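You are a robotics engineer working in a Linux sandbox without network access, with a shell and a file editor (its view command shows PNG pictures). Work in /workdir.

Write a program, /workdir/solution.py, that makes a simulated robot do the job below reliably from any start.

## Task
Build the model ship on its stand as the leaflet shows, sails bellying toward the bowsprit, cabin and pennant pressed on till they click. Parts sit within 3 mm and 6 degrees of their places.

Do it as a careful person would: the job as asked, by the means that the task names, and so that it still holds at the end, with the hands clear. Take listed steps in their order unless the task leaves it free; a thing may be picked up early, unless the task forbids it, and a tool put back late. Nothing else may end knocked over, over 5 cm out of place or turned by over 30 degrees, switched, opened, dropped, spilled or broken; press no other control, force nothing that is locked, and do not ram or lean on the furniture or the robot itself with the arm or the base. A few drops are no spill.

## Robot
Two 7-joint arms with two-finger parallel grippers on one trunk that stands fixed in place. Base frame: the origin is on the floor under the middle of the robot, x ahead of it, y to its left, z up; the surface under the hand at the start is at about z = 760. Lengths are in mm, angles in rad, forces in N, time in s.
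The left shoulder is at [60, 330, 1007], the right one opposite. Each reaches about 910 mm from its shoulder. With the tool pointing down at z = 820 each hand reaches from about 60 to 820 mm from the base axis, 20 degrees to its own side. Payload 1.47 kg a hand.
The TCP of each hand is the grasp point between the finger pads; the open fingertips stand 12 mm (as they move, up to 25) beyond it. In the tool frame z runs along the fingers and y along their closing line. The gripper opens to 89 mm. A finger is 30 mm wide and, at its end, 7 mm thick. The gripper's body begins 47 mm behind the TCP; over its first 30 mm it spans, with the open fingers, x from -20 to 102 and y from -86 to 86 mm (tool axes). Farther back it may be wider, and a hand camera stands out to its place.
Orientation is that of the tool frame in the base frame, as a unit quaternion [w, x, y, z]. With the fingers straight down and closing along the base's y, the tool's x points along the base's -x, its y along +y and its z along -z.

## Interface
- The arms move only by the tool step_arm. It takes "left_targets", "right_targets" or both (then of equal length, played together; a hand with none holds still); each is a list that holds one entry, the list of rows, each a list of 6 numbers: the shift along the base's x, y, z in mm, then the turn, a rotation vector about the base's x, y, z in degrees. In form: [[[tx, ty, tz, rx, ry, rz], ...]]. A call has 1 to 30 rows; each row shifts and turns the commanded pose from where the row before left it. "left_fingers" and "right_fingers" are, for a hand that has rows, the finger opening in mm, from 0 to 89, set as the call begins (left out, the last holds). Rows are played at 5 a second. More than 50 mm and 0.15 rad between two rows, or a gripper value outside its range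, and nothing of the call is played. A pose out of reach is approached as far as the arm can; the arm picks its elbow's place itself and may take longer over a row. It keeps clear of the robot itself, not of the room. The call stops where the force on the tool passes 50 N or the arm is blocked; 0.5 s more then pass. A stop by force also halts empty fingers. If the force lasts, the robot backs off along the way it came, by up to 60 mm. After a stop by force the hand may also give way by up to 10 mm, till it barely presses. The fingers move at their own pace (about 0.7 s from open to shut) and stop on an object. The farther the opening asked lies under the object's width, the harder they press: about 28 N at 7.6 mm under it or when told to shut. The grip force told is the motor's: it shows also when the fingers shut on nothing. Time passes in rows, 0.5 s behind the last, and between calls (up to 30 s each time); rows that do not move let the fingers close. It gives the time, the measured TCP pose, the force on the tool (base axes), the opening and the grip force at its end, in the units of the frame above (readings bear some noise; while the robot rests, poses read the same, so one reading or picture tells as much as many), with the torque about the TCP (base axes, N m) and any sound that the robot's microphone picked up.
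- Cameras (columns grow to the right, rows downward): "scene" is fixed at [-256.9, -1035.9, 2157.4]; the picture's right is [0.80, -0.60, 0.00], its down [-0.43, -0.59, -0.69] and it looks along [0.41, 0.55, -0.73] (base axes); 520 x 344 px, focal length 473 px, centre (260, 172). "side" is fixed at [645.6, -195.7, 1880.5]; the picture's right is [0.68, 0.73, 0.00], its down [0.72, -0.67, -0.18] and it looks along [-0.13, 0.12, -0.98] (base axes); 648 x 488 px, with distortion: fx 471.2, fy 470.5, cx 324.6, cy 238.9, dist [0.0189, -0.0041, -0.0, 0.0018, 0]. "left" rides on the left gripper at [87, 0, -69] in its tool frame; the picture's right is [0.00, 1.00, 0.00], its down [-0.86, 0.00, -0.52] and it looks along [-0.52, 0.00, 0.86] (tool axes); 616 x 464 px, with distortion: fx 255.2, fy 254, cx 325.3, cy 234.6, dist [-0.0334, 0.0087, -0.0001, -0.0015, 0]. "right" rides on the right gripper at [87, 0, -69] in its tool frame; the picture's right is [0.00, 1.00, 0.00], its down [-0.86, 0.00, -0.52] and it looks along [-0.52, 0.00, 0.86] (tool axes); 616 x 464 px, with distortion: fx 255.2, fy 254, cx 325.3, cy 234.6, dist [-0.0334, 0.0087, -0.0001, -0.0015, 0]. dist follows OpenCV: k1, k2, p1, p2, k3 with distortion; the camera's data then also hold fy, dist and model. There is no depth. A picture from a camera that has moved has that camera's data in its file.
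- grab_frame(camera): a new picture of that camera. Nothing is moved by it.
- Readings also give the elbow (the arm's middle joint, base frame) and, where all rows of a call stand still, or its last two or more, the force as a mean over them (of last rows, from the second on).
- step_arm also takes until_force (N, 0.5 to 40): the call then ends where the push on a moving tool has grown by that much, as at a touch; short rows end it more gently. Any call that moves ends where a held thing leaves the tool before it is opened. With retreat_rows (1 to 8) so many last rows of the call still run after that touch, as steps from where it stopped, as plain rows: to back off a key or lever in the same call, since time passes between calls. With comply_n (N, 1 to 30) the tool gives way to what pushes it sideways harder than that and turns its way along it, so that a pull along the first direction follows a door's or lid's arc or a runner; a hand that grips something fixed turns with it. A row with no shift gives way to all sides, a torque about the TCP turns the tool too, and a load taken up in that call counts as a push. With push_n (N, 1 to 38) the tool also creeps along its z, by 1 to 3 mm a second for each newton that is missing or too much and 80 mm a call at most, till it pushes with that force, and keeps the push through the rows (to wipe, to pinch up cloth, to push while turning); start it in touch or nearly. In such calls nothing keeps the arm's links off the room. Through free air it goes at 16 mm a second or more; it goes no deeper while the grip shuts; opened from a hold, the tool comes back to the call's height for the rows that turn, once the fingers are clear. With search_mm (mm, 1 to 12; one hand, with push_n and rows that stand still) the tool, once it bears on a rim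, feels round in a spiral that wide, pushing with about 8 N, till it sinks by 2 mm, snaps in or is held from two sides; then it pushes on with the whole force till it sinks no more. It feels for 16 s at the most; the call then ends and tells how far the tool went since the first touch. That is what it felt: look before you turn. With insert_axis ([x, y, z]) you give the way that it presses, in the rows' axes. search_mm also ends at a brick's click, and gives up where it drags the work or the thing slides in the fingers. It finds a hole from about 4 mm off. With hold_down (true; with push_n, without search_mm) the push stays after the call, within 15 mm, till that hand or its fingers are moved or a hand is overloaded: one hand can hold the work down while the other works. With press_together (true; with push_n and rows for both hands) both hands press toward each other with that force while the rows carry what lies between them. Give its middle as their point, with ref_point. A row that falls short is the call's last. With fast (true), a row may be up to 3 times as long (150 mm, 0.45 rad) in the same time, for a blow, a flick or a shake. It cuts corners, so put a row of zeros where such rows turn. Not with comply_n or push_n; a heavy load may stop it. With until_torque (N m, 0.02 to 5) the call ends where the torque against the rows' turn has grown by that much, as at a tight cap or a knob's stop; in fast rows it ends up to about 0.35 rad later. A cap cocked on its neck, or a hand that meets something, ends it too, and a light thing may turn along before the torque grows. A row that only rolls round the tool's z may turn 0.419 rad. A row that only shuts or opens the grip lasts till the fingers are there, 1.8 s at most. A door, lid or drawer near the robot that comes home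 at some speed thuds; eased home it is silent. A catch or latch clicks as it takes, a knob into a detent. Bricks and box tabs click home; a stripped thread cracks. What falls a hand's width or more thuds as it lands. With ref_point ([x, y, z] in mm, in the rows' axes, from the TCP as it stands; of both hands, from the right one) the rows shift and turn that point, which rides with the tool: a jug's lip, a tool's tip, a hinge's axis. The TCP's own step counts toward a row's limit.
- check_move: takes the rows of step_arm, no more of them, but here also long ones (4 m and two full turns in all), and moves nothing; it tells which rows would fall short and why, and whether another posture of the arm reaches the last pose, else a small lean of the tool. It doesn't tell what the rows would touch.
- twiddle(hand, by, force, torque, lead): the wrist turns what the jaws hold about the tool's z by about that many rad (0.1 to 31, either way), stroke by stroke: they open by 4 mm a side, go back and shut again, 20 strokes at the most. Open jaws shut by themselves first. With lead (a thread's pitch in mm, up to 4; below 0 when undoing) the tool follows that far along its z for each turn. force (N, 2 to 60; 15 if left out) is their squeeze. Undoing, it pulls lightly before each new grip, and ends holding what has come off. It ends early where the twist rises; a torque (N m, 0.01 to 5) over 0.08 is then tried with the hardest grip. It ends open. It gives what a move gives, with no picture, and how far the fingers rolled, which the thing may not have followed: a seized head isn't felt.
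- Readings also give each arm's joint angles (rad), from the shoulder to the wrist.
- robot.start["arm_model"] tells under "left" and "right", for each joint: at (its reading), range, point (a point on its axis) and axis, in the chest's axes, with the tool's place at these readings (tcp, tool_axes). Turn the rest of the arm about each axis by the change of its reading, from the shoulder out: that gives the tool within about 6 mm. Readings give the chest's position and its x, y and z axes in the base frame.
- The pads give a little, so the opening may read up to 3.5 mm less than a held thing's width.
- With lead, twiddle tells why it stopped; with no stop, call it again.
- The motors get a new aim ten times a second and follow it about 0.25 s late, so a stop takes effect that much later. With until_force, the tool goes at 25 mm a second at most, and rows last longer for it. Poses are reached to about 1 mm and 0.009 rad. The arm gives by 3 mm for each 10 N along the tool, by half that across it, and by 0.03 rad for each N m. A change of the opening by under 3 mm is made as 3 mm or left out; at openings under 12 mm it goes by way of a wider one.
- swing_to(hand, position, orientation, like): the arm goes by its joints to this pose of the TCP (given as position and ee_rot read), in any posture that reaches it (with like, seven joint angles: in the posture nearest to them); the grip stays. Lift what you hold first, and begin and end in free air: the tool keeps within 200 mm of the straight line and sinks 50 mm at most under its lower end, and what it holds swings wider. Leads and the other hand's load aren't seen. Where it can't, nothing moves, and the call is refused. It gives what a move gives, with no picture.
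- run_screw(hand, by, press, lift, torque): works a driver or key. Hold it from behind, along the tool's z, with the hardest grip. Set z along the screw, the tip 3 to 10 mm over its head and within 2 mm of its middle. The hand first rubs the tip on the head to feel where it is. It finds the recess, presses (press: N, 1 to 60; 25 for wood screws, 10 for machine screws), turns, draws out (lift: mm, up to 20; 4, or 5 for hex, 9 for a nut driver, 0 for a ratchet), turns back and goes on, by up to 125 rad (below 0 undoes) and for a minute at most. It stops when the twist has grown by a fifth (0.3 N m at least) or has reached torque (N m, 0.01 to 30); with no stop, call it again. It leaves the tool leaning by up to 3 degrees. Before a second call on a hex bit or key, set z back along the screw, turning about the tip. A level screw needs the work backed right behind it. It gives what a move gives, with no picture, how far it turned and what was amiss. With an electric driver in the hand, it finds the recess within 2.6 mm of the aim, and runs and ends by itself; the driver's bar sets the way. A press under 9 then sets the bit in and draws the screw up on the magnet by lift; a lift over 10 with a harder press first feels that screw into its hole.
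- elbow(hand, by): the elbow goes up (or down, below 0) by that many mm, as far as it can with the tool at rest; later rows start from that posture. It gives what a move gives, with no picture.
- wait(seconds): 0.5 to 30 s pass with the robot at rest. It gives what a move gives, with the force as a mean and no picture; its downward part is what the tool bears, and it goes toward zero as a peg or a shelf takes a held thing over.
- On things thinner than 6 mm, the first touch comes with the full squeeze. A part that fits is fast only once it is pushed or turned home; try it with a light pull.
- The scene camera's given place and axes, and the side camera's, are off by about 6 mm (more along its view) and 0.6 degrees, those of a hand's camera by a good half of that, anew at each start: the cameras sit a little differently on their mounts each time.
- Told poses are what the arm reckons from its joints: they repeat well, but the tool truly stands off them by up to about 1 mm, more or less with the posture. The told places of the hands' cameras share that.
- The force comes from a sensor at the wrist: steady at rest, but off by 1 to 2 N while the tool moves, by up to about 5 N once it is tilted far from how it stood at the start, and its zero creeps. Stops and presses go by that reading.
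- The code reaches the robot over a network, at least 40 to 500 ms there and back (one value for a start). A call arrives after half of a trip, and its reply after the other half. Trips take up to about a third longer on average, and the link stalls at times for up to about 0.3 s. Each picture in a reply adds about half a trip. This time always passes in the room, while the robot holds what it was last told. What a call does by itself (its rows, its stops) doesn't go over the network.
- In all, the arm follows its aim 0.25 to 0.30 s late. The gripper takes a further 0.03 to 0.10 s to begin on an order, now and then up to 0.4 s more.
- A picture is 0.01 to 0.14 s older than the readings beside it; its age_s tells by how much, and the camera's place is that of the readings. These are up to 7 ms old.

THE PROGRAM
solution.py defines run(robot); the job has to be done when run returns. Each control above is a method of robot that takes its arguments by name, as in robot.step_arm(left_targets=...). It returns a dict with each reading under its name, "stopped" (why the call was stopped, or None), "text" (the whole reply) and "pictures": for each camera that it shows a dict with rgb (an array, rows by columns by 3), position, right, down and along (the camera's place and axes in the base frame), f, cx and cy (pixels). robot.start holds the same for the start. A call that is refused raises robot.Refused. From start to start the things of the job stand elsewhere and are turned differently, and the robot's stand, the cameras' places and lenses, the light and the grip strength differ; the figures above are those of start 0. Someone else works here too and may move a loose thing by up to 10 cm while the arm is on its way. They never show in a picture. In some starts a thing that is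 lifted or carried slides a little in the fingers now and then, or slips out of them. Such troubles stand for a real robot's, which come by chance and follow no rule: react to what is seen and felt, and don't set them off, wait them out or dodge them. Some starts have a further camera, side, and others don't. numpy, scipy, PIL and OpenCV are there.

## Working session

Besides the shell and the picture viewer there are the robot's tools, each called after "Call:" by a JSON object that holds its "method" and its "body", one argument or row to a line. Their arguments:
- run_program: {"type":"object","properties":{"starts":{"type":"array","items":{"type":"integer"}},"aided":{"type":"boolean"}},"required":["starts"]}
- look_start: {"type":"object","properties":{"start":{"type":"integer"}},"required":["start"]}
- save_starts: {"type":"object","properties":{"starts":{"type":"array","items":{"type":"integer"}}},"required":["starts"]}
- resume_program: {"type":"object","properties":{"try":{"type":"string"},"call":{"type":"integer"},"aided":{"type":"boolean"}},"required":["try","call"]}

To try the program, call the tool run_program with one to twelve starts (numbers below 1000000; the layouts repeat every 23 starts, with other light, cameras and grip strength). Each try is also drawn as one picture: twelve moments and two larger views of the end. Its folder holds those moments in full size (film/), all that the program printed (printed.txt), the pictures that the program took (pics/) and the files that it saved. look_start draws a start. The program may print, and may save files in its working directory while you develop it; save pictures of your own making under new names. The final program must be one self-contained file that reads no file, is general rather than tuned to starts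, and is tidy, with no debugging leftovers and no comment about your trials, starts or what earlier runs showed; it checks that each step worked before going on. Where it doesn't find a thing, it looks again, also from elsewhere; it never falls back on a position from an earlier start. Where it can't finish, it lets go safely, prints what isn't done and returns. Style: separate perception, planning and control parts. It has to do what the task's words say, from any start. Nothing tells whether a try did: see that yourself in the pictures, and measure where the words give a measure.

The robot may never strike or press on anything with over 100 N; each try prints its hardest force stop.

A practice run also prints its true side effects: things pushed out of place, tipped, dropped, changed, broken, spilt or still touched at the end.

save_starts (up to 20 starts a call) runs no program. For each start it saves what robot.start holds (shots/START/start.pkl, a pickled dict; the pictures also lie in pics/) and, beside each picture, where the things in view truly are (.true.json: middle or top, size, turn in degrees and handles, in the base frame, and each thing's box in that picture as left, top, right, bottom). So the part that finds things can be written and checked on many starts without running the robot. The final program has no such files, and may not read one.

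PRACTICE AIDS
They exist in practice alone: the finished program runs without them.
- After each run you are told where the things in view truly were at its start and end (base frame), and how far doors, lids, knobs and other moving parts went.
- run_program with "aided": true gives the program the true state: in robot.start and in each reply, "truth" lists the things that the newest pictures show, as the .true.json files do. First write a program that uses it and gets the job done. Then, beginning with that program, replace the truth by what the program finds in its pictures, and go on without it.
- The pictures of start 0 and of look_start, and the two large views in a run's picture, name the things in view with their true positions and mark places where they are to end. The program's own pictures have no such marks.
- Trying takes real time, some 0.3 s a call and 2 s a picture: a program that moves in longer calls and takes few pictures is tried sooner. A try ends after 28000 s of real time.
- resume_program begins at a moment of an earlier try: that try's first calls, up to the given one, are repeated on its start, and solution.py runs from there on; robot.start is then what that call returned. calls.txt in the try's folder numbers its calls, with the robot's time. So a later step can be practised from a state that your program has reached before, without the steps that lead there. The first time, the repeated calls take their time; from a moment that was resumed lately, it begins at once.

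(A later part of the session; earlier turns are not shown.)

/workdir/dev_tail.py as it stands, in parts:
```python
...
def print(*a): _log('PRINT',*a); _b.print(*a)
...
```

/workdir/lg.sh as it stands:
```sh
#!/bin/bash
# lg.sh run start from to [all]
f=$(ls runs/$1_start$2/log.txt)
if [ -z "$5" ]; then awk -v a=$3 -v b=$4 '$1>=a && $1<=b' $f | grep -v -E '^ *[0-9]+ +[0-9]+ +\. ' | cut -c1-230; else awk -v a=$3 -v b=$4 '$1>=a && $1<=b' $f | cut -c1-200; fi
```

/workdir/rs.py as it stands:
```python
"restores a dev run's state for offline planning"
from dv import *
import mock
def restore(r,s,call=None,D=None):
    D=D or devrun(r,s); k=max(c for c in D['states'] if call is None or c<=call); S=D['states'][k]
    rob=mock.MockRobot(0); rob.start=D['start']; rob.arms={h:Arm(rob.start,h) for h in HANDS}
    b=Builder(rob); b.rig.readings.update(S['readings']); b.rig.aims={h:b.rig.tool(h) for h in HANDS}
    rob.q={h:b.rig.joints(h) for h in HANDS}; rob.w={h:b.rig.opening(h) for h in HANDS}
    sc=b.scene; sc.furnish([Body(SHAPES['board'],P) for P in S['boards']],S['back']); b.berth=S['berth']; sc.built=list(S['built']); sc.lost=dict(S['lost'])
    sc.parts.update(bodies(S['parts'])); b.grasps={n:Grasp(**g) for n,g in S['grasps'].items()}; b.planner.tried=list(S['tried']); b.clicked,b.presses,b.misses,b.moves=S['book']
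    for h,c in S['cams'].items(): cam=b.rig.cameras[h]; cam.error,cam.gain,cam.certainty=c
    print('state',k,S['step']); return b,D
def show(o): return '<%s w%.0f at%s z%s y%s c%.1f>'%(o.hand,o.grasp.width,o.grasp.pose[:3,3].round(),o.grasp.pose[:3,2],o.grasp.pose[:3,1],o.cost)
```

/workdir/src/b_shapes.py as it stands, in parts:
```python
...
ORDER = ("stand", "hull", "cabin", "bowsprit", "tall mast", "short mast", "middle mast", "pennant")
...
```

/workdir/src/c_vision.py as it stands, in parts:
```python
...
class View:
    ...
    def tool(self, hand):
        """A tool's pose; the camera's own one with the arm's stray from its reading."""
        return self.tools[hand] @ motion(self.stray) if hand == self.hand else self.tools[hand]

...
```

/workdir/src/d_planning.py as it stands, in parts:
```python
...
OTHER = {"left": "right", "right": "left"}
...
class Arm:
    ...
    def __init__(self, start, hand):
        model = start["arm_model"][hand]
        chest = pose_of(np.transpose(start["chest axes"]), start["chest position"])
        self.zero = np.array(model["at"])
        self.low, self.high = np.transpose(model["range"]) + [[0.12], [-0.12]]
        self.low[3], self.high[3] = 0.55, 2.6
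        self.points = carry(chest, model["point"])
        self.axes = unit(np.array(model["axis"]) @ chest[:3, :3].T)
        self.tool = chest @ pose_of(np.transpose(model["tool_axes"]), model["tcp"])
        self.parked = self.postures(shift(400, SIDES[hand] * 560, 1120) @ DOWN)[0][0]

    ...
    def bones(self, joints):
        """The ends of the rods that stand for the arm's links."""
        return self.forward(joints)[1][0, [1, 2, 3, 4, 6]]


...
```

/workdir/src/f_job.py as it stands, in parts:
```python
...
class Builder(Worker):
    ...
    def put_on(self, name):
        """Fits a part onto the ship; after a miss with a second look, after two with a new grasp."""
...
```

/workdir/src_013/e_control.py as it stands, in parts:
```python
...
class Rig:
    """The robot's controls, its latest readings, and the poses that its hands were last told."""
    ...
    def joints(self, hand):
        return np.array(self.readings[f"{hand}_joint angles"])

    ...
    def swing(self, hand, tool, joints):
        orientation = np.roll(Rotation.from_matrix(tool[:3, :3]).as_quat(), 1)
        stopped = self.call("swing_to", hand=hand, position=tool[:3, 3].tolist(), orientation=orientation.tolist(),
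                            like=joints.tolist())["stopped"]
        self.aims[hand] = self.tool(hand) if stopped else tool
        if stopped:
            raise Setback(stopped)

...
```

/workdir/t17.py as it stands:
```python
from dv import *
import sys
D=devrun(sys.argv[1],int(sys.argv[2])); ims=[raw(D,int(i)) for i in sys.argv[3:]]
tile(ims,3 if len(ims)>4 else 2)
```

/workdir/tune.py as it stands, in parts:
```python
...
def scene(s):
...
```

Call:
{"method": "run_program", "body": {
  "starts": [0,1,2,3,4,11],
  "aided": true
}}

```text
start 0: the program ran to its end; ended at 1109 s after 696 calls; force stops 0; side effects: none; picture: runs/015_start0/film.png
truly, at the start (base frame, mm): ship stand middle [663.0, -61.0, 784.0], turned -94.0 degrees; ship hull middle [609.0, 248.0, 796.0], turned -93.0 degrees; short mast middle [630.0, -302.0, 782.0], turned -91.0 degrees; tall mast middle [541.0, -481.0, 782.0], turned -67.0 degrees; middle mast middle [470.0, -298.0, 779.0], turned -162.0 degrees; bowsprit middle [459.0, 219.0, 799.0], turned -17.0 degrees; stern cabin middle [449.0, 358.0, 782.0], turned 77.0 degrees; pennant cap middle [540.0, 247.0, 789.0], turned -135.0 degrees; ship parts board middle [549.0, 246.0, 771.0], turned -93.0 degrees; ship parts board middle [558.0, -363.0, 774.0], turned -93.0 degrees
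truly, at the end (base frame, mm): ship stand middle [582.0, -59.0, 784.0], turned -90.0 degrees; ship hull middle [581.0, -59.0, 823.0], turned -90.0 degrees; short mast middle [577.0, -19.0, 888.0], turned -90.0 degrees; tall mast middle [577.0, -69.0, 928.0], turned -90.0 degrees; middle mast middle [577.0, -117.0, 905.0], turned -90.0 degrees; bowsprit middle [581.0, -176.0, 870.0], turned -91.0 degrees; stern cabin middle [581.0, 35.0, 853.0], turned 90.0 degrees; pennant cap middle [581.0, -71.0, 1043.0], turned -89.0 degrees; ship parts board middle [558.0, -363.0, 774.0], turned -93.0 degrees; side plate middle [530.0, 690.0, 770.0], turned -90.0 degrees; side plate middle [530.0, -790.0, 770.0], turned -90.0 degrees
Setback: the fingers did not get hold of the tall mast.
Setback: swing_to was refused: it found no way there; nothing moved.
Setback: the short mast does not sit in its place.
Setback: the fingers did not get hold of the middle mast.
Setback: the fingers did not get hold of the middle mast.
The ship is built.

start 1: the program ran to its end; ended at 1338 s after 691 calls; force stops 0; side effects: none; picture: runs/015_start1/film.png
truly, at the start (base frame, mm): ship stand middle [651.0, -104.0, 784.0], turned 20.0 degrees; ship hull middle [725.0, 210.0, 796.0], turned -90.0 degrees; short mast middle [596.0, -410.0, 778.0], turned -53.0 degrees; tall mast middle [566.0, -310.0, 779.0], turned -86.0 degrees; middle mast middle [722.0, -436.0, 779.0], turned -15.0 degrees; bowsprit middle [641.0, 91.0, 799.0], turned -32.0 degrees; stern cabin middle [546.0, 134.0, 782.0], turned 103.0 degrees; pennant cap middle [787.0, 32.0, 780.0], turned -119.0 degrees; ship parts board middle [652.0, -442.0, 774.0], turned -96.0 degrees; ship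 parts board middle [665.0, 205.0, 771.0], turned -90.0 degrees
truly, at the end (base frame, mm): ship stand middle [579.0, -78.0, 784.0], turned -90.0 degrees; ship hull middle [579.0, -78.0, 823.0], turned -91.0 degrees; short mast middle [576.0, -37.0, 888.0], turned -91.0 degrees; tall mast middle [575.0, -88.0, 928.0], turned -91.0 degrees; middle mast middle [575.0, -136.0, 905.0], turned -90.0 degrees; bowsprit middle [579.0, -195.0, 870.0], turned -90.0 degrees; stern cabin middle [580.0, 16.0, 853.0], turned -90.0 degrees; pennant cap middle [579.0, -90.0, 1043.0], turned -91.0 degrees; side plate middle [630.0, 640.0, 770.0], turned -90.0 degrees
Setback: swing_to was refused: it found no way there; nothing moved.
Setback: swing_to was refused: it found no way there; nothing moved.
Setback: swing_to was refused: it found no way there; nothing moved.
Setback: the fingers did not get hold of the middle mast.
Setback: swing_to was refused: it found no way there; nothing moved.
The ship is built.

start 2: the program ran to its end; ended at 1335 s after 674 calls; force stops 0; side effects: none; picture: runs/015_start2/film.png
truly, at the start (base frame, mm): ship stand middle [589.0, -158.0, 784.0], turned 176.0 degrees; ship hull middle [601.0, 195.0, 796.0], turned -92.0 degrees; short mast middle [450.0, -340.0, 780.0], turned -79.0 degrees; tall mast middle [452.0, -482.0, 778.0], turned 35.0 degrees; middle mast middle [526.0, -383.0, 786.0], turned -121.0 degrees; bowsprit middle [449.0, 55.0, 799.0], turned 116.0 degrees; stern cabin middle [474.0, 331.0, 782.0], turned 91.0 degrees; pennant cap middle [462.0, 125.0, 789.0], turned 124.0 degrees; ship parts board middle [541.0, 192.0, 771.0], turned -92.0 degrees; ship parts board middle [557.0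, -410.0, 774.0], turned -89.0 degrees
truly, at the end (base frame, mm): ship stand middle [575.0, -102.0, 784.0], turned -90.0 degrees; ship hull middle [575.0, -102.0, 823.0], turned -90.0 degrees; short mast middle [571.0, -61.0, 888.0], turned -91.0 degrees; tall mast middle [571.0, -111.0, 928.0], turned -91.0 degrees; middle mast middle [571.0, -159.0, 905.0], turned -91.0 degrees; bowsprit middle [574.0, -218.0, 870.0], turned -91.0 degrees; stern cabin middle [575.0, -8.0, 853.0], turned 90.0 degrees; pennant cap middle [575.0, -113.0, 1043.0], turned -91.0 degrees; side plate middle [530.0, 640.0, 770.0], turned -90.0 degrees; ship parts board middle [557.0, -410.0, 774.0], turned -89.0 degrees; wrapped whale biscuit middle [747.0, 447.0, 813.0], turned -54.0 degrees; ship parts board middle [541.0, 192.0, 771.0], turned -92.0 degrees; wrapped whale biscuit middle [750.0, 447.0, 795.0], turned -56.0 degrees
Setback: the arm fell short.
The ship is built.

start 3: the program ran to its end; ended at 1088 s after 624 calls; force stops 0; side effects: none; picture: runs/015_start3/film.png
truly, at the start (base frame, mm): ship stand middle [503.0, 79.0, 784.0], turned 27.0 degrees; ship hull middle [525.0, 360.0, 796.0], turned -90.0 degrees; short mast middle [426.0, -142.0, 777.0], turned 5.0 degrees; tall mast middle [373.0, -253.0, 780.0], turned -68.0 degrees; middle mast middle [406.0, -344.0, 784.0], turned -42.0 degrees; bowsprit middle [428.0, 205.0, 799.0], turned 15.0 degrees; stern cabin middle [358.0, 429.0, 782.0], turned -164.0 degrees; pennant cap middle [472.0, 274.0, 789.0], turned 90.0 degrees; ship parts board middle [463.0, -297.0, 774.0], turned -88.0 degrees; ship parts board middle [465.0, 355.0, 771.0], turned -90.0 degrees
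truly, at the end (base frame, mm): ship stand middle [499.0, 58.0, 784.0], turned -90.0 degrees; ship hull middle [498.0, 58.0, 823.0], turned -90.0 degrees; short mast middle [495.0, 99.0, 888.0], turned -91.0 degrees; tall mast middle [495.0, 49.0, 928.0], turned -91.0 degrees; middle mast middle [494.0, 0.0, 905.0], turned -91.0 degrees; bowsprit middle [497.0, -58.0, 870.0], turned -91.0 degrees; stern cabin middle [499.0, 152.0, 853.0], turned 90.0 degrees; pennant cap middle [499.0, 46.0, 1043.0], turned -90.0 degrees; ship parts board middle [465.0, 355.0, 771.0], turned -90.0 degrees; wrapped whale biscuit middle [648.0, 597.0, 813.0], turned -54.0 degrees; side plate middle [430.0, -690.0, 770.0], turned -90.0 degrees; wrapped whale biscuit middle [650.0, 597.0, 795.0], turned -56.0 degrees; wrapped whale biscuit middle [719.0, 501.0, 831.0], turned -53.0 degrees; striped menu card middle [694.0, 406.0, 802.0], turned -55.0 degrees; wrapped lifebuoy biscuit middle [716.0, 500.0, 813.0], turned -55.0 degrees; wrapped lifebuoy biscuit middle [694.0, -537.0, 831.0], turned -119.0 degrees
Setback: the fingers did not get hold of the tall mast.
Setback: the fingers did not get hold of the short mast.
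The ship is built.

start 4: the program ran to its end; ended at 1437 s after 803 calls; force stops 0; side effects: none; picture: runs/015_start4/film.png
truly, at the start (base frame, mm): ship stand middle [647.0, 5.0, 784.0], turned 80.0 degrees; ship hull middle [719.0, 296.0, 796.0], turned -89.0 degrees; short mast middle [527.0, -237.0, 772.0], turned -139.0 degrees; tall mast middle [729.0, -381.0, 782.0], turned 35.0 degrees; middle mast middle [759.0, -199.0, 782.0], turned 85.0 degrees; bowsprit middle [600.0, 174.0, 799.0], turned 120.0 degrees; stern cabin middle [649.0, 275.0, 782.0], turned 172.0 degrees; pennant cap middle [620.0, 470.0, 765.0], turned 171.0 degrees; ship parts board middle [659.0, 290.0, 771.0], turned -89.0 degrees; ship parts board middle [665.0, -305.0, 774.0], turned -90.0 degrees
truly, at the end (base frame, mm): ship stand middle [599.0, -19.0, 784.0], turned -90.0 degrees; ship hull middle [599.0, -19.0, 823.0], turned -91.0 degrees; short mast middle [596.0, 22.0, 888.0], turned -91.0 degrees; tall mast middle [591.0, -35.0, 928.0], turned -91.0 degrees; middle mast middle [594.0, -77.0, 905.0], turned -92.0 degrees; bowsprit middle [597.0, -136.0, 870.0], turned -91.0 degrees; stern cabin middle [600.0, 75.0, 853.0], turned 89.0 degrees; pennant cap middle [582.0, 10.0, 845.0], turned 115.0 degrees; ship parts board middle [659.0, 290.0, 771.0], turned -89.0 degrees
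Setback: the fingers did not get hold of the tall mast.
Setback: the fingers did not get hold of the middle mast.
Setback: the fingers did not get hold of the middle mast.
Setback: the pennant does not sit in its place.
Setback: there is no way to move the pennant.
Setback: there is no way to move the pennant.
Not done: the pennant is not fitted.

start 11: the program ran to its end; ended at 749 s after 415 calls; force stops 0; side effects: ship main is still touched; picture: runs/015_start11/film.png
truly, at the start (base frame, mm): ship stand middle [682.0, -177.0, 784.0], turned -178.0 degrees; ship hull middle [725.0, 160.0, 796.0], turned -90.0 degrees; short mast middle [804.0, -333.0, 789.0], turned 53.0 degrees; tall mast middle [566.0, -428.0, 779.0], turned -93.0 degrees; middle mast middle [610.0, -348.0, 779.0], turned 16.0 degrees; bowsprit middle [639.0, 142.0, 799.0], turned -19.0 degrees; stern cabin middle [535.0, 301.0, 780.0], turned -35.0 degrees; pennant cap middle [682.0, 337.0, 765.0], turned 163.0 degrees; ship parts board middle [665.0, -455.0, 774.0], turned -90.0 degrees
truly, at the end (base frame, mm): ship stand middle [605.0, -110.0, 784.0], turned -90.0 degrees; ship hull middle [605.0, -110.0, 823.0], turned -90.0 degrees; short mast middle [804.0, -333.0, 789.0], turned 53.0 degrees; tall mast middle [664.0, 485.0, 947.0], turned 46.0 degrees; middle mast middle [668.0, 63.0, 779.0], turned -104.0 degrees; bowsprit middle [604.0, -227.0, 870.0], turned -91.0 degrees; stern cabin middle [606.0, -16.0, 853.0], turned 91.0 degrees; pennant cap middle [801.0, -18.0, 765.0], turned -8.0 degrees; side plate middle [630.0, 590.0, 770.0], turned -90.0 degrees; wrapped whale biscuit middle [847.0, 397.0, 813.0], turned -54.0 degrees;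 wrapped whale biscuit middle [850.0, 397.0, 795.0], turned -56.0 degrees; wrapped lifebuoy biscuit middle [850.0, 398.0, 777.0], turned -57.0 degrees; wrapped whale biscuit middle [919.0, 301.0, 831.0], turned -53.0 degrees; ship parts board middle [665.0, -455.0, 774.0], turned -90.0 degrees; wrapped lifebuoy biscuit middle [916.0, 300.0, 813.0], turned -55.0 degrees; wrapped sailboat biscuit middle [918.0, 301.0, 795.0], turned -52.0 degrees
Setback: swing_to was refused: it found no way there; nothing moved.
Setback: swing_to was refused: it found no way there; nothing moved.
Setback: swing_to was refused: it found no way there; nothing moved.
Setback: swing_to was refused: it found no way there; nothing moved.
Setback: swing_to was refused: it found no way there; nothing moved.
Setback: swing_to was refused: it found no way there; nothing moved.
Not done: the tall mast is not fitted; the short mast is not fitted; the middle mast is not fitted; the pennant is not fitted.
```

```bash
cd /workdir; cp -r src src_015; for s in 0 1 2 3 4 11; do echo "== $s $(tail -1 runs/015_start$s/log.txt)"; grep -E "RAISED" runs/015_start$s/log.txt | cut -c1-170; done
```

```text
== 0 696  1109 cpu 216 MB 379
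274   413   RAISED the fingers did not get hold of the tall mast ['take', 'grip']
405   635   RAISED swing_to was refused: it found no way there; nothing moved ['line_up', 'go_to', 'go', 'swing', '_c', 'call']
455   716  RAISED the short mast does not sit in its place ['put_on', 'check', 'confirm']
529   833   RAISED the fingers did not get hold of the middle mast ['take', 'grip']
548   865   RAISED the fingers did not get hold of the middle mast ['take', 'grip']
== 1 691  1338 cpu 331 MB 376
375   702  RAISED swing_to was refused: it found no way there; nothing moved ['put_on', 'bring', 'go', 'swing', '_c', 'call']
377   704  RAISED swing_to was refused: it found no way there; nothing moved ['put_on', 'bring', 'go', 'swing', '_c', 'call']
379   708  RAISED swing_to was refused: it found no way there; nothing moved ['put_on', 'bring', 'go', 'swing', '_c', 'call']
457   868   RAISED the fingers did not get hold of the middle mast ['take', 'grip']
517   998    RAISED swing_to was refused: it found no way there; nothing moved ['set_down', 'go_to', 'go', 'swing', '_c', 'call']
== 2 674  1335 cpu 320 MB 386
376   682   RAISED the arm fell short ['take', 'let_go', 'slide']
== 3 624  1088 cpu 194 MB 392
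279   468   RAISED the fingers did not get hold of the tall mast ['take', 'grip']
392   671   RAISED the fingers did not get hold of the short mast ['take', 'grip']
== 4 803  1437 cpu 373 MB 405
274   427   RAISED the fingers did not get hold of the tall mast ['take', 'grip']
447   739   RAISED the fingers did not get hold of the middle mast ['take', 'grip']
479   794   RAISED the fingers did not get hold of the middle mast ['take', 'grip']
759  1287  RAISED the pennant does not sit in its place ['put_on', 'check', 'confirm']
788  1379    RAISED there is no way to move the pennant ['lay_aside', 'g', 'relay']
801  1424    RAISED there is no way to move the pennant ['lay_aside', 'g', 'relay']
== 11 415   749 cpu 200 MB 236
402   712   RAISED swing_to was refused: it found no way there; nothing moved ['line_up', 'go_to', 'go', 'swing', '_c', 'call']
404   714   RAISED swing_to was refused: it found no way there; nothing moved ['line_up', 'go_to', 'go', 'swing', '_c', 'call']
406   718   RAISED swing_to was refused: it found no way there; nothing moved ['line_up', 'go_to', 'go', 'swing', '_c', 'call']
408   722   RAISED swing_to was refused: it found no way there; nothing moved ['line_up', 'go_to', 'go', 'swing', '_c', 'call']
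410   726   RAISED swing_to was refused: it found no way there; nothing moved ['line_up', 'go_to', 'go', 'swing', '_c', 'call']
413   734   RAISED swing_to was refused: it found no way there; nothing moved ['line_up', 'go_to', 'go', 'swing', '_c', 'call']
414   734    RAISED swing_to was refused: it found no way there; nothing moved ['set_down', 'go_to', 'go', 'swing', '_c', 'call']
```

View /workdir/runs/015_start0/film.png

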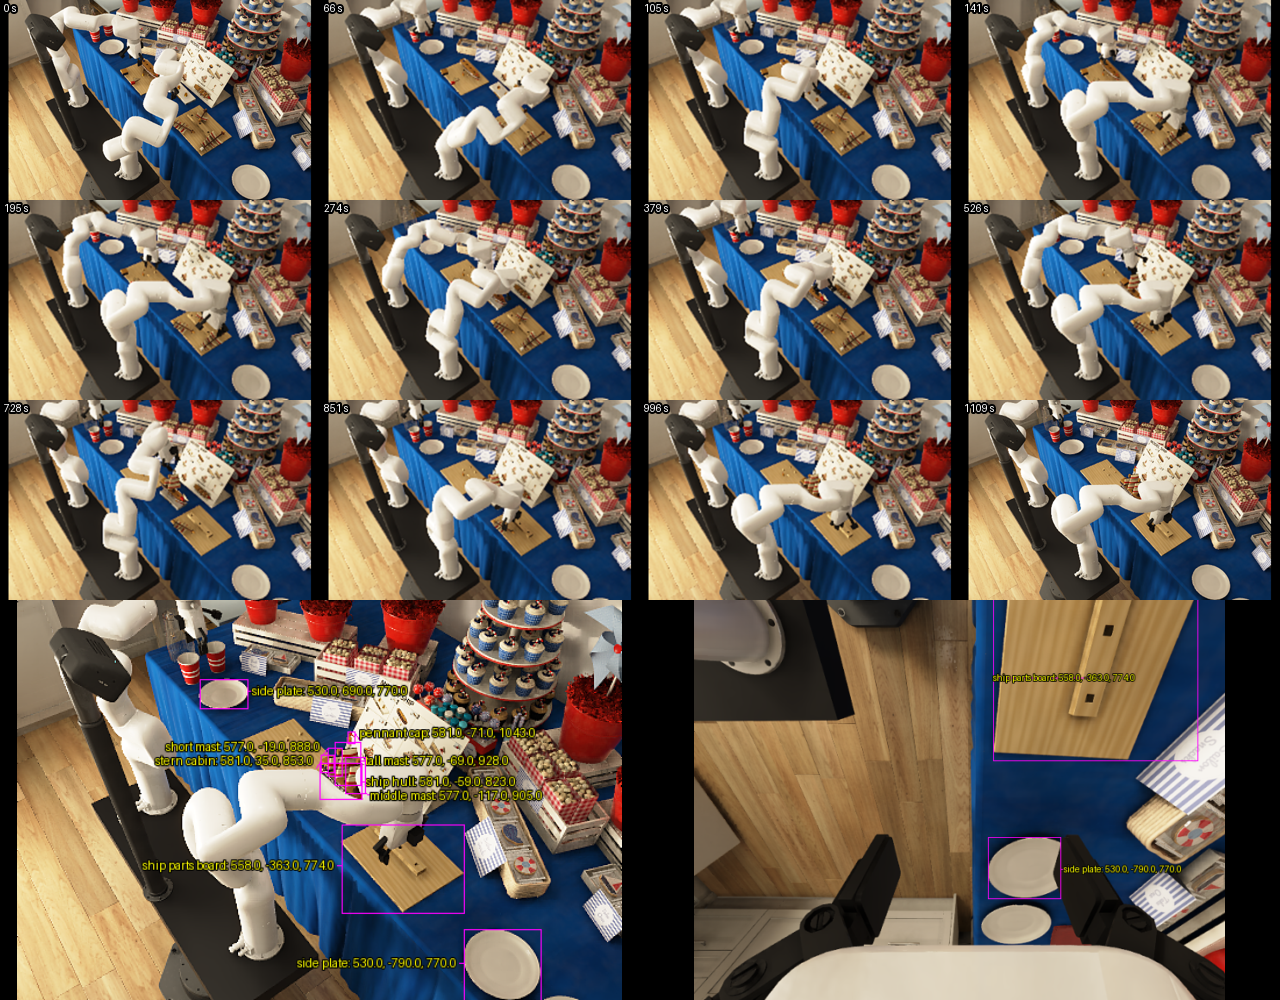

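```bash
cd /workdir && ./lg.sh 015 0 253 300 all | grep -v "swing" | cut -c1-190 | head -60; for s in 0 1 3 4; do grep -E "TAKE .*mast|did not get hold" runs/015_start$s/log.txt | grep -v PRINT | grep -v " w16 " | cut -c1-130; done
```

```text
253   379  . step_ R [ 579.8 -153.   932. ] F [-0.1 -0.3 -0.2] w 88.7    
255   380  FIT40 locate_ship v[49,50,51] True q0 0.66 best 0.66/1555 n1 stand [-1.1 -1.6 -1.5 -1.   0.7  0.3] 
255   380  FIT41 measure v[49,50,51]  q0.53/357 bowsprit [-0.  -0.4  0.4 -0.6  0.2 -0.2] stand [ 0.2  0.1  0.   0.  -0.1 -0. ] 
255   380  JUDGE bowsprit True off seat [ 0.6  0.2  0.2 -0.3 -0.8 -0.3]
255   380 PUT_ON tall mast
255   380  cornered [583. -60. 762.] h-90 2s
255   380  fetching tall mast 2s
255   380  TAKE tall mast <right w8 at[-15.   3.  20.] z[ 1.  -0.2  0. ] y[0.2 1.  0. ] c0.4>
256   386   . step_ R [ 580.1 -153.1  932. ] F [ 0.1 -0.4  0.1] w 29.6 {'right_fingers': 29.6}   
257   388   . step_ R [ 580.6 -153.1  951.9] F [-0.2 -0.2 -0.1] w 29.6    
260   393   . step_ R [ 602.3 -485.2  874.7] F [-0.3 -0.1  0. ] w 88.3 {'right_fingers': 89.0}   
261   395   . step_ R [ 602.9 -524.8  874. ] F [-0.1 -0.3  0.1] w 88.3    
264   398   . step_ R [ 601.6 -445.7  875.6] F [ 0.  -0.4  0.1] w 88.3    
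267   400   . step_ R [ 602.  -485.4  874.2] F [ 0.2 -0.1 -0.1] w 88.3    
269   401   FIT42 sight v[52,53,54]  q0 0.75 best 0.75/2108 n1 tall mast [ 2.5  1.2  0.2  0.7 -0.2 -0. ] 
269   401   FIT43 sight v[52,53,54]  q0 0.61 best 0.61/690 n1 middle mast [ 2.6  1.6 -0.3  0.5 -0.4  0. ] 
269   401   FIT44 sight v[52,53,54]  q0 0.83 best 0.83/738 n1 short mast [ 2.7  1.6  1.3  0.7 -0.4  0.1] 
270   403   . step_ R [ 602.  -485.1  874.4] F [-0.2 -0.1  0.2] w 29.3 {'right_fingers': 29.6}   
271   404   . step_ R [ 604.9 -485.   874.4] F [-0.3 -0.2  0.2] w 29.3    
272   410   . step_ R [ 607.4 -482.8  815.6] F [ 0.8 -1.2  1.3] w 29.3 {'until_force': 4.0}  27 (right hand): TOUCH; the commanded pose now lies on  
273   411   . step_ R [ 607.3 -482.5  815.7] F [ 0.7 -1.4  1.4] w 29.3 {'right_fingers': 29.6}   
274   413   . step_ R [ 602.1 -484.8  880.6] F [-0.3 -0.3 -0.1] w 29.3    
274   413   RAISED the fingers did not get hold of the tall mast ['take', 'grip']
274   413 PRINT Setback: the fingers did not get hold of the tall mast.
274   413 RECOVER
275   414 PUT_ON tall mast
275   414  cornered [583. -60. 762.] h-90 2s
275   414  fetching tall mast 2s
275   414  TAKE tall mast <right w8 at[-14.   6.  20.] z[ 0.9 -0.4  0. ] y[-0.4 -0.9 -0. ] c0.4>
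276   420   . step_ R [ 602.1 -484.7  880.2] F [-0.3 -0.2 -0.1] w 29.3 {'right_fingers': 29.6}   
279   426   . step_ R [ 605.  -505.6  871.2] F [-0.3  0.   0.1] w 88.7 {'right_fingers': 89.0}   
280   427   . step_ R [ 603.6 -467.9  883.3] F [-0.5 -0.5 -0.1] w 88.7    
283   430   . step_ R [ 607.  -544.2  860.2] F [-0.3 -0.1  0.1] w 88.7    
286   433   . step_ R [ 605.2 -505.8  870.9] F [-0.2 -0.3  0. ] w 88.7    
288   434   FIT45 sight v[55,56,57]  q0 0.81 best 0.81/2408 n1 tall mast [-2.5 -2.4 -0.9 -1.1  0.4 -0.2] 
288   434   FIT46 sight v[55,56,57]  q0 0.61 best 0.61/289 n27 middle mast [-1.5 -1.2 -0.1 -0.4  0.4  0.1] 
288   434   FIT47 sight v[55,56,57]  q0 0.76 best 0.76/586 n1 short mast [-1.7 -0.3 -2.2 -0.6  0.5  0.3] 
289   437   . step_ R [ 605.2 -505.9  871.4] F [-0.1 -0.5 -0.1] w 29.6 {'right_fingers': 29.6}   
290   438   . step_ R [ 603.4 -506.8  871.4] F [-0.6 -0.2  0. ] w 29.6    
291   444   . step_ R [ 607.1 -489.3  810.1] F [ 1.2 -1.7  2.7] w 29.6 {'until_force': 4.0}   
292   445   . step_ R [ 606.  -488.6  808.1] F [-0.2 -0.4 -0.1] w 7.6 {'right_fingers': 0.0}   
293   447   . step_ R [ 605.7 -488.6  853.5] F [-0.5 -0.5 -0.6] w 7.6    
295   448   FIT48 track v[58]  q0 0.79 best 0.79/922 n1 tall mast [ 0.4 -0.2  6.8 -0.   8.3 -0.1] 
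295   448  path right 3s
299   462  TAKE tall mast <left w16 at[ -3.  -2. 188.] z[ 0.2  0.1 -1. ] y[ 0.5 -0.9 -0. ] c0.2>
300   463   . step_ L [ 399.7  479.6 1059.9] F [-0.1  0.   0.1] w 27.6 {'left_fingers': 28.0}   
255   380  TAKE tall mast <right w8 at[-15.   3.  20.] z[ 1.  -0.2  0. ] y[0.2 1.  0. ] c0.4>
274   413   RAISED the fingers did not get hold of the tall mast ['take', 'grip']
275   414  TAKE tall mast <right w8 at[-14.   6.  20.] z[ 0.9 -0.4  0. ] y[-0.4 -0.9 -0. ] c0.4>
355   550  TAKE short mast <right w8 at[-14.   6.  20.] z[ 0.9 -0.4  0. ] y[0.4 0.9 0. ] c1.4>
512   808  TAKE middle mast <right w8 at[-14.   6.  20.] z[ 0.9 -0.4  0. ] y[0.4 0.9 0. ] c0.9>
529   833   RAISED the fingers did not get hold of the middle mast ['take', 'grip']
530   834  TAKE middle mast <right w8 at[-14.   6.  20.] z[ 0.9 -0.4  0. ] y[-0.4 -0.9 -0. ] c0.6>
548   865   RAISED the fingers did not get hold of the middle mast ['take', 'grip']
549   866  TAKE middle mast <right w7 at[-19.   9.  56.] z[ 0.9 -0.4  0. ] y[0.4 0.9 0. ] c3.6>
353   642  TAKE short mast <right w7 at[-19.   9.  66.] z[ 0.9 -0.4  0. ] y[-0.4 -0.9 -0. ] c3.6>
439   838  TAKE middle mast <right w8 at[-12.  10.  20.] z[ 0.8 -0.6  0. ] y[0.6 0.8 0. ] c0.5>
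457   868   RAISED the fingers did not get hold of the middle mast ['take', 'grip']
458   870  TAKE middle mast <right w8 at[-12.  10.  20.] z[ 0.8 -0.6  0. ] y[-0.6 -0.8 -0. ] c0.5>
471   891  TAKE middle mast <right w8 at[-15.   3.  20.] z[ 1.  -0.2  0. ] y[-0.2 -1.  -0. ] c0.3>
540  1058  TAKE middle mast <left w8 at[-15.   3.  20.] z[ 1.  -0.2  0. ] y[-0.2 -1.  -0. ] c0.3>
261   437  TAKE tall mast <left w8 at[-12.  10.  20.] z[ 0.8 -0.6  0. ] y[-0.6 -0.8 -0. ] c1.5>
279   468   RAISED the fingers did not get hold of the tall mast ['take', 'grip']
280   470  TAKE tall mast <left w8 at[-12.  10.  20.] z[ 0.8 -0.6  0. ] y[0.6 0.8 0. ] c1.5>
293   491  TAKE tall mast <left w7 at[-19.   9.  94.] z[ 0.9 -0.4  0. ] y[-0.4 -0.9 -0. ] c3.8>
373   631  TAKE short mast <left w8 at[-14.   6.  20.] z[ 0.9 -0.4  0. ] y[-0.4 -0.9 -0. ] c1.2>
392   671   RAISED the fingers did not get hold of the short mast ['take', 'grip']
397   692  TAKE short mast <right w8 at[-14.   6.  20.] z[ 0.9 -0.4  0. ] y[0.4 0.9 0. ] c1.8>
478   840  TAKE middle mast <right w24 at[-17.   4.  -6.] z[ 0.9 -0.2  0.4] y[ 0.2  1.  -0. ] c5.9>
256   400  TAKE tall mast <right w8 at[-18.   3.  22.] z[ 1.  -0.2  0. ] y[-0.2 -1.  -0. ] c2.4>
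274   427   RAISED the fingers did not get hold of the tall mast ['take', 'grip']
275   429  TAKE tall mast <right w8 at[-18.   3.  20.] z[ 1.  -0.2  0. ] y[0.2 1.  0. ] c2.3>
353   568  TAKE short mast <right w8 at[-14.   6.  20.] z[ 0.9 -0.4  0. ] y[0.4 0.9 0. ] c1.5>
429   712  TAKE middle mast <right w8 at[-14.   7.  22.] z[ 0.9 -0.4  0. ] y[-0.4 -0.9 -0. ] c1.5>
447   739   RAISED the fingers did not get hold of the middle mast ['take', 'grip']
448   741  TAKE middle mast <right w8 at[-14.   6.  20.] z[ 0.9 -0.4  0. ] y[0.4 0.9 0. ] c1.8>
461   759  TAKE middle mast <right w8 at[-18.  -2.  22.] z[1.  0.1 0. ] y[ 0.1 -1.  -0. ] c2.8>
479   794   RAISED the fingers did not get hold of the middle mast ['take', 'grip']
480   795  TAKE middle mast <right w8 at[-16.  -1.  21.] z[1.  0.1 0. ] y[-0.1  1.   0. ] c3.2>
493   819  TAKE middle mast <right w7 at[-19.   9.  56.] z[ 0.9 -0.4  0. ] y[-0.4 -0.9 -0. ] c3.6>
```

```bash
cd /workdir && ./lg.sh 015 0 398 410 all | cut -c1-150; ./lg.sh 015 1 370 386 all| cut -c1-150;  ./lg.sh 015 1 512 524 all| cut -c1-150; ./lg.sh 015 11 394 404 all| cut -c1-150; grep -c swing runs/015_start*/log.txt; grep -E "^ *(402|404) " runs/015_start11/calls.txt | cut -c1-400;  grep -E "^ *(375|377|379|517)" runs/015_start1/calls.txt | cut -c1-400; grep -E "^ *(405)" runs/015_start0/calls.txt | cut -c1-400
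```

```text
398   619   . step_ R [ 630.  -400.1  887.3] F [-0.6  0.  -1. ] w 30.0    
400   620   FIT61 track v[77]  q0 0.83 best 0.83/302 n1 short mast [-0.4  0.5  0.9 -0.  -0.1 -0.1] 
401   623  . swing R [ 565.1 -423.8  984.7] F [-0.6  0.1 -0.5] w 30.0    
402   625  . swing R [ 400.3 -480.1 1059.9] F [-0.1 -0.3 -0.3] w 30.0    
402   625  LINE_UP short mast <left w16 at[ -4.  -0. 120.] z[ 0.3 -0.  -1. ] y[ 0.  1. -0.] c0.2>
402   625   path left 7s
403   634   . swing L [ 659.8 -161.5  969. ] F [ 0.4 -0.6  0. ] w 16.0    
404   635   . swing L [ 674.  -136.5 1019.1] F [ 0.  -0.5 -0.4] w 16.0    
405   635   REFUSED swing_to was refused: it found no way there; nothing moved
405   635   RAISED swing_to was refused: it found no way there; nothing moved ['line_up', 'go_to', 'go', 'swing', '_c', 'call']
405   635 PRINT Setback: swing_to was refused: it found no way there; nothing moved.
405   635 RECOVER
406   637 PUT_ON short mast
406   637  LINE_UP short mast <left w16 at[ -4.  -0. 120.] z[ 0.3 -0.  -1. ] y[ 0.  1. -0.] c0.2>
406   637   path left 3s
407   642   . swing L [ 691.6 -101.5 1020.7] F [ 0.  -0.1 -0.6] w 16.0    
408   644   . swing L [ 579.2   -3.3 1023.5] F [ 0.4  0.  -0.2] w 16.0    
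409   645   . step_ L [ 579.5   -9.4 1005.1] F [ 0.5 -0.2  0. ] w 16.0    
410   646   . step_ L [ 614.4   -9.2 1005.3] F [ 0.1 -0.1 -0.2] w 16.0    
370   694   . step_ R [ 580.6 -415.9  853.1] F [-0.5  0.6  0.6] w 7.5    
372   696   FIT59 track v[74]  q0 0.79 best 0.79/293 n1 short mast [-0.   0.8 -0.4 -0.3 -0.3  0.3] 
373   700  . swing R [ 738.4 -367.9  884.8] F [-3.7 -0.7  2.8] w 7.5    
374   702  . swing R [ 787.5 -243.2  903.4] F [-3.5 -1.5  3.6] w 7.5    
375   702  REFUSED swing_to was refused: it found no way there; nothing moved
375   702  RAISED swing_to was refused: it found no way there; nothing moved ['put_on', 'bring', 'go', 'swing', '_c', 'call']
375   702 PRINT Setback: swing_to was refused: it found no way there; nothing moved.
375   702 RECOVER
376   704 PUT_ON short mast
377   704  REFUSED swing_to was refused: it found no way there; nothing moved
377   704  RAISED swing_to was refused: it found no way there; nothing moved ['put_on', 'bring', 'go', 'swing', '_c', 'call']
377   704 PRINT Setback: swing_to was refused: it found no way there; nothing moved.
377   704 RECOVER
378   708 PUT_ON short mast
379   708  REFUSED swing_to was refused: it found no way there; nothing moved
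379   708  RAISED swing_to was refused: it found no way there; nothing moved ['put_on', 'bring', 'go', 'swing', '_c', 'call']
379   708 PRINT Setback: swing_to was refused: it found no way there; nothing moved.
379   708 RECOVER
380   712 PUT_ON short mast
380   712  path right 5s
381   720  . swing R [ 813.6 -207.   909.4] F [-3.8 -1.1  3.6] w 7.5    
382   723  . swing R [ 804.  -160.5  881.9] F [-2.6 -0.7  2.5] w 7.5    
383   725  . swing R [762.2 -79.6 854.4] F [-1.1  0.   1. ] w 7.5    
384   727  . swing R [749.6  -2.8 874.3] F [ 0.3 -0.6 -0.2] w 7.5    
384   727  TAKE short mast <left w16 at[ -3.  -2. 118.] z[ 0.2  0.1 -1. ] y[ 0.5 -0.9 -0. ] c0.2>
385   729   . step_ L [ 400.1  480.2 1059.8] F [0.1 0.2 0.3] w 27.6 {'left_fingers': 28.0}   
386   732   . swing L [ 551.8  366.  1027.6] F [0.  0.5 0.1] w 27.6    
513   974   FIT73 track v[98]  q0 0.19 best 0.61/124 n68 middle mast [-36.5  -1.8 -15.4  -0.1 -16.9   1.1] 3s
513   974  LAY_ASIDE middle mast
513   974   fetching middle mast 2s
513   974   fetching middle mast 3s
513   974   fetching middle mast 2s
513   974   fetching middle mast 3s
513   974   layby middle mast 14s
514   994   . step_ R [ 728.2 -153.4  968.4] F [-0.2 -0.4  0.3] w 29.1    
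515   997   . swing R [ 601.8 -356.1 1041.2] F [-0.2  0.4  0.6] w 29.1    
516   998   . swing R [ 399.9 -479.8 1060.3] F [0.2 0.8 0.2] w 29.1    
516   998   SET_DOWN middle mast <left w16 at[-10.   0. 152.] z[ 0.5  0.  -0.8] y[ 0. -1.  0.] c0.9> [738. 125. 781.] h-131
517   998    REFUSED swing_to was refused: it found no way there; nothing moved
517   998    RAISED swing_to was refused: it found no way there; nothing moved ['set_down', 'go_to', 'go', 'swing', '_c', 'call']
517   998 PRINT Setback: swing_to was refused: it found no way there; nothing moved.
517   998 RECOVER
518  1001 PUT_ON middle mast
518  1001  LAY_ASIDE middle mast
518  1001   fetching middle mast 3s
518  1001   fetching middle mast 2s
518  1001   fetching middle mast 2s
518  1001   layby middle mast 14s
518  1001   SET_DOWN middle mast <left w16 at[-10.   0. 152.] z[ 0.5  0.  -0.8] y[ 0. -1.  0.] c0.9> [719. 343. 781.] h-85
518  1001    path left 9s
519  1026    . swing L [708.4 -64.  980.6] F [-0.3  0.   0.7] w 16.1    
520  1029    . swing L [694.1  34.6 969.5] F [-0.1  0.2  0.2] w 16.1    
521  1031    . swing L [700.9 178.5 991.7] F [0.3 0.2 0.3] w 16.1    
522  1032    . swing L [697.  258.  948.9] F [0.6 0.5 0.4] w 16.1    
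523  1034    . swing L [616.4 251.5 873.6] F [0.7 0.3 0.1] w 16.1    
394   696   . step_ R [ 733.8 -372.   906.6] F [ 2.1 -0.3  0.8] w 29.5 {'right_fingers': 29.6}   
395   698   . step_ R [ 688.7 -399.   934.6] F [ 4.3  4.9 -5.8] w 29.5    
396   699   . step_ R [ 688.1 -401.2  939.7] F [ 2.7  7.2 -6. ] w 29.5    
398   700   FIT55 track v[78]  q0 0.21 best 0.30/242 n68 tall mast [0. 0. 0. 0. 0. 0.] 3s
399   705  . swing R [ 568.1 -385.6 1017.4] F [ 0.9 -0.3  0.7] w 29.2  {'heard': 'thud'}  
400   707  . swing R [ 400.1 -480.2 1060.5] F [ 0.9 -0.4  0.1] w 29.2    
400   707  LINE_UP tall mast <left w18 at[ -2.  -3. 190.] z[ 0.1  0.2 -1. ] y[ 0.9 -0.5 -0. ] c0.4>
400   707   path left 2s
401   712   . swing L [ 617.  -206.1 1063.6] F [-0.3 -0.4 -1.4] w 15.5    
402   712   REFUSED swing_to was refused: it found no way there; nothing moved
402   712   RAISED swing_to was refused: it found no way there; nothing moved ['line_up', 'go_to', 'go', 'swing', '_c', 'call']
402   712 PRINT Setback: swing_to was refused: it found no way there; nothing moved.
402   712 RECOVER
403   714 PUT_ON tall mast
403   714  LINE_UP tall mast <left w18 at[ -2.  -3. 190.] z[ 0.1  0.2 -1. ] y[ 0.9 -0.5 -0. ] c0.4>
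404   714   REFUSED swing_to was refused: it found no way there; nothing moved
404   714   RAISED swing_to was refused: it found no way there; nothing moved ['line_up', 'go_to', 'go', 'swing', '_c', 'call']
404   714 PRINT Setback: swing_to was refused: it found no way there; nothing moved.
404   714 RECOVER
runs/015_start0/log.txt:104
runs/015_start1/log.txt:106
runs/015_start11/log.txt:69
runs/015_start2/log.txt:95
runs/015_start3/log.txt:89
runs/015_start4/log.txt:141
402 714.0 s wait
404 721.6 s wait
375 704.2 s wait
377 711.9 s wait
379 722.7 s swing_to
517 1030.8 s swing_to
405 636.8 s wait
```

```bash
cd /workdir && export OMP_NUM_THREADS=1 OPENBLAS_NUM_THREADS=1; cat > t31.py <<'EOF'
from rs import *
import lib
for s,c in ((11,403),(1,376),(0,406),(1,516)):
    b,D=restore('015',s,c); n=[k for k in ORDER if k not in b.scene.built][0]; h=b.scene.parts[n].hand
    print(h,'now',b.rig.joints(h),b.rig.tool(h)[:3,3],b.rig.tool(h)[:3,2],'other',b.rig.tool(OTHER[h])[:3,3])
    def sw(hand,tool,joints):
        print('   swing',hand,joints,tool[:3,3],tool[:3,2],'bones',b.planner.arms[hand].bones(joints)[1:].round().tolist()); 
        if hand==h: raise SystemExit
        Rig.swing(b.rig,hand,tool,joints)
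    b.rig.swing=sw
    try: b.put_on(n)
    except SystemExit: pass
    except Exception as e: print(repr(e))
print(D['start']['arm_model']['left']['range'])
EOF
python3 t31.py; ./lg.sh 015 11 240 400 | grep -v FIT | cut -c1-150
```

```text
state 403 put_on
left now [0.53 0.69 0.14 1.11 0.78 0.87 1.26] [ 616.9 -206.3 1063.4] [ 0.04 -0.78 -0.62] other [ 400.5 -479.8 1060.3]
   swing left [0.62 0.54 0.08 1.   0.1  1.16 0.46] [ 597.49 -132.67 1131.59] [ 0.25 -0.38 -0.89] bones [[182.0, 243.0, 1259.0], [216.0, 214.0, 1232.0], [481.0, 0.0, 1320.0], [561.0, -76.0, 1265.0]]
state 376 put_on
right now [-0.29  0.73  0.32  1.57 -1.62 -0.09  1.17] [ 787.7 -243.5  903.3] [ 0.77  0.19 -0.61] other [ 400.1  480.1 1059.8]
   swing right [-0.14  0.63  0.22  1.65 -0.8   0.07  0.02] [ 801.93 -247.99  929.65] [ 0.73  0.07 -0.68] bones [[232.0, -354.0, 1243.0], [274.0, -348.0, 1213.0], [586.0, -315.0, 1054.0], [693.0, -258.0, 1032.0]]
state 406 put_on
left now [ 0.76  0.89  0.04  0.76 -0.56  1.16  0.96] [ 674.  -136.4 1018.9] [ 0.56  0.08 -0.82] other [ 400.4 -480.1 1060.1]
   swing left [ 0.45  0.35  0.06  1.45 -0.01  1.19  1.91] [ 598.34   35.11 1028.86] [ 0.13 -0.08 -0.99] bones [[151.0, 286.0, 1282.0], [194.0, 261.0, 1264.0], [501.0, 91.0, 1261.0], [579.0, 47.0, 1177.0]]
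state 516 set_down
left now [0.26 0.64 0.12 1.53 1.17 0.68 1.34] [702.5  -9.6 926.2] [ 0.26 -0.76 -0.6 ] other [ 399.9 -479.8 1060.3]
   swing left [-0.25  0.68 -0.04  1.41  0.55  1.55  1.41] [601.61 355.74 873.76] [-0.25 -0.6  -0.76] bones [[239.0, 376.0, 1234.0], [278.0, 388.0, 1201.0], [600.0, 483.0, 1098.0], [639.0, 445.0, 988.0]]
[[-3.05433, 3.05433], [-2.02458, 2.05949], [-3.05433, 3.05433], [-0.05236, 3.15905], [-3.05433, 3.05433], [-1.65806, 3.10669], [-3.05433, 3.05433]]
260   450  JUDGE cabin True off seat [ 0.5  0.4 -0.5  0.1 -0.4  0.8]
260   450 PUT_ON bowsprit
260   450  cornered [ 605. -108.  762.] h-91 2s
262   457  TAKE bowsprit <right w18 at[ 4.  0. 30.] z[ 0.3  0.  -1. ] y[0. 1. 0.] c2.1>
283   488  LINE_UP bowsprit <right w18 at[ 4.  0. 30.] z[ 0.3 -0.  -1. ] y[ 0.  1. -0.] c1.8>
283   488   path right 3s
297   507  INSERT bowsprit
299   514  RELEASE bowsprit
312   528  JUDGE bowsprit True off seat [-0.2  0.   0.3 -0.6 -0.6 -0.2]
312   528 PUT_ON tall mast
312   528  cornered [ 605. -109.  762.] h-90 2s
312   528  LAY_ASIDE middle mast
312   528   relay middle mast 6s
312   528   TAKE middle mast <right w8 at[-15.   3.  20.] z[ 1.  -0.2  0. ] y[-0.2 -1.  -0. ] c0.3>
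334   571   fetching middle mast 2s
334   571   fetching middle mast 2s
334   571   fetching middle mast 2s
334   571   fetching middle mast 2s
334   571   fetching middle mast 2s
334   571   fetching middle mast 2s
334   571   layby middle mast 15s
334   571   SET_DOWN middle mast <right w8 at[-22.  10.  28.] z[ 0.9 -0.4 -0.3] y[-0.4 -0.9  0. ] c0.4> [731.  49. 788.] h-103
334   571    path right 6s
341   612    RELEASE middle mast
354   626  fetching tall mast 2s
354   626  TAKE tall mast <right w8 at[-9. 13. 20.] z[ 0.6 -0.8  0. ] y[0.8 0.6 0. ] c1.1>
376   669  TAKE tall mast <left w16 at[ -2.  -3. 188.] z[ 0.1  0.2 -1. ] y[ 0.9 -0.5 -0. ] c0.3>
400   707  LINE_UP tall mast <left w18 at[ -2.  -3. 190.] z[ 0.1  0.2 -1. ] y[ 0.9 -0.5 -0. ] c0.4>
400   707   path left 2s
```

```bash
cd /workdir && export OMP_NUM_THREADS=1 OPENBLAS_NUM_THREADS=1; ./lg.sh 015 11 334 397 all | grep -v swing | cut -c1-170 | tail -42; python3 t17.py 015 11 74 77 78; ls runs/015_start11/film | tail -5
```

```text
334   571    path right 6s
339   607    FIT50 track v[67]  q0 0.77 best 0.77/806 n1 middle mast [ 0.1  0.1  0.1 -0.4  0.  -0.2] 
340   608    . step_ R [703.9  55.7 823.9] F [ 0.7 -0.4 -0.1] w 7.5    
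341   612    . step_ R [704.2  56.  812.3] F [ 1.3 -0.3  1.2] w 7.5 {'until_force': 2.5}  16 (right hand): TOUCH; the commanded pose now lies on  
341   612    RELEASE middle mast
342   613     . step_ R [704.2  56.  812.3] F [ 1.  -0.4  1. ] w 7.5    
343   614     . step_ R [704.1  56.  812.2] F [ 1.  -0.4  0.5] w 29.2 {'right_fingers': 29.6}   
344   616     . step_ R [687.9  60.5 875.6] F [ 0.8 -0.3  0.3] w 29.2    
345   618    . step_ R [687.9  60.5 875.3] F [ 0.9 -0.3  0.3] w 88.8 {'right_fingers': 89.0}   
346   619    . step_ R [679.   21.6 875.7] F [ 1.1 -0.2  0.7] w 88.8    
349   622    . step_ R [676.9  62.6 913.2] F [ 0.8 -0.4  0.4] w 88.8    
352   625    . step_ R [688.1  59.8 875.1] F [ 1.3 -0.6  0.2] w 88.8    
354   626    FIT51 sight v[68,69,70]  q0 0.77 best 0.77/1970 n1 middle mast [-1.1 -4.  -0.6  9.9 -2.  -0.6] 
354   626  fetching tall mast 2s
354   626  TAKE tall mast <right w8 at[-9. 13. 20.] z[ 0.6 -0.8  0. ] y[0.8 0.6 0. ] c1.1>
355   630   . step_ R [688.   59.9 875.4] F [ 1.3 -0.4  0.2] w 29.5 {'right_fingers': 29.6}   
357   634   . step_ R [ 621.  -460.3  871.6] F [ 1.  -0.4  0.2] w 88.8 {'right_fingers': 89.0}   
358   636   . step_ R [ 615.6 -498.4  859.1] F [ 1.2 -0.3  0.2] w 88.8    
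361   639   . step_ R [ 626.5 -422.2  882.8] F [ 0.9 -0.5  0.3] w 88.8    
364   642   . step_ R [ 621.6 -460.1  871.1] F [1.2 0.2 0.1] w 88.8    
366   643   FIT52 sight v[71,72,73]  q0 0.68 best 0.68/2022 n1 tall mast [ 0.3  0.  -1.   0.3  0.4 -0.1] 
367   645   . step_ R [ 621.4 -460.4  871.2] F [ 1.1 -0.3  0.3] w 29.5 {'right_fingers': 29.6}   
368   646   . step_ R [ 621.5 -460.3  870.3] F [ 1.2 -0.4  0.2] w 29.5    
369   652   . step_ R [ 630.2 -442.2  808.2] F [ 0.9 -0.3  0.3] w 29.5 {'until_force': 4.0}   
370   653   . step_ R [ 630.2 -442.3  808.5] F [ 0.8 -0.3  1.1] w 8.0 {'right_fingers': 0.0}   
371   655   . step_ R [ 629.3 -442.   853.1] F [ 0.6 -0.3  0.1] w 8.0    
373   656   FIT53 track v[74]  q0 0.56 best 0.56/223 n68 tall mast [ 1.7  0.5 -1.   0.7 -1.3  0.3] 3s
374   664  . step_ R [ 648.8 -442.6  853.6] F [ 0.8 -0.2  0. ] w 7.5    
376   669  TAKE tall mast <left w16 at[ -2.  -3. 188.] z[ 0.1  0.2 -1. ] y[ 0.9 -0.5 -0. ] c0.3>
377   670   . step_ L [ 400.1  560.  1120. ] F [-0.5  0.3 -0.1] w 27.5 {'left_fingers': 28.0}   
380   676   . step_ L [ 653.1 -163.9  965.7] F [-0.5 -0.6 -0.9] w 88.8 {'left_fingers': 89.0}   
381   677   . step_ L [ 669.2 -146.6  933.5] F [-0.6  0.2 -0.4] w 88.8    
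384   680   . step_ L [ 637.4 -180.8  996.9] F [-0.4  0.1 -1. ] w 88.8    
387   683   . step_ L [ 653.2 -163.3  965.6] F [-0.4  0.3 -0.8] w 88.8    
389   684   FIT54 track v[75,76,77]  q0 0.68 best 0.68/654 n1 tall mast [-1.4  0.4  0.1 -0.1 -0.5 -0.1] 
390   686   . step_ L [ 653.1 -163.1  965.3] F [-0.4  0.2 -0.4] w 27.5 {'left_fingers': 28.0}   
391   687   . step_ L [ 650.7 -163.1  965.8] F [-0.6  0.1 -0.5] w 27.5    
392   693   . step_ L [ 666.5 -220.4  942.1] F [-0.5 -0.3 -0.6] w 27.5 {'until_force': 4.0}   
393   694   . step_ L [ 666.5 -220.2  942.3] F [-0.8 -0.3 -0.1] w 16.0 {'left_fingers': 0.0}   
394   696   . step_ R [ 733.8 -372.   906.6] F [ 2.1 -0.3  0.8] w 29.5 {'right_fingers': 29.6}   
395   698   . step_ R [ 688.7 -399.   934.6] F [ 4.3  4.9 -5.8] w 29.5    
396   699   . step_ R [ 688.1 -401.2  939.7] F [ 2.7  7.2 -6. ] w 29.5    
07_320s.png
08_400s.png
09_492s.png
10_633s.png
11_749s.png
```

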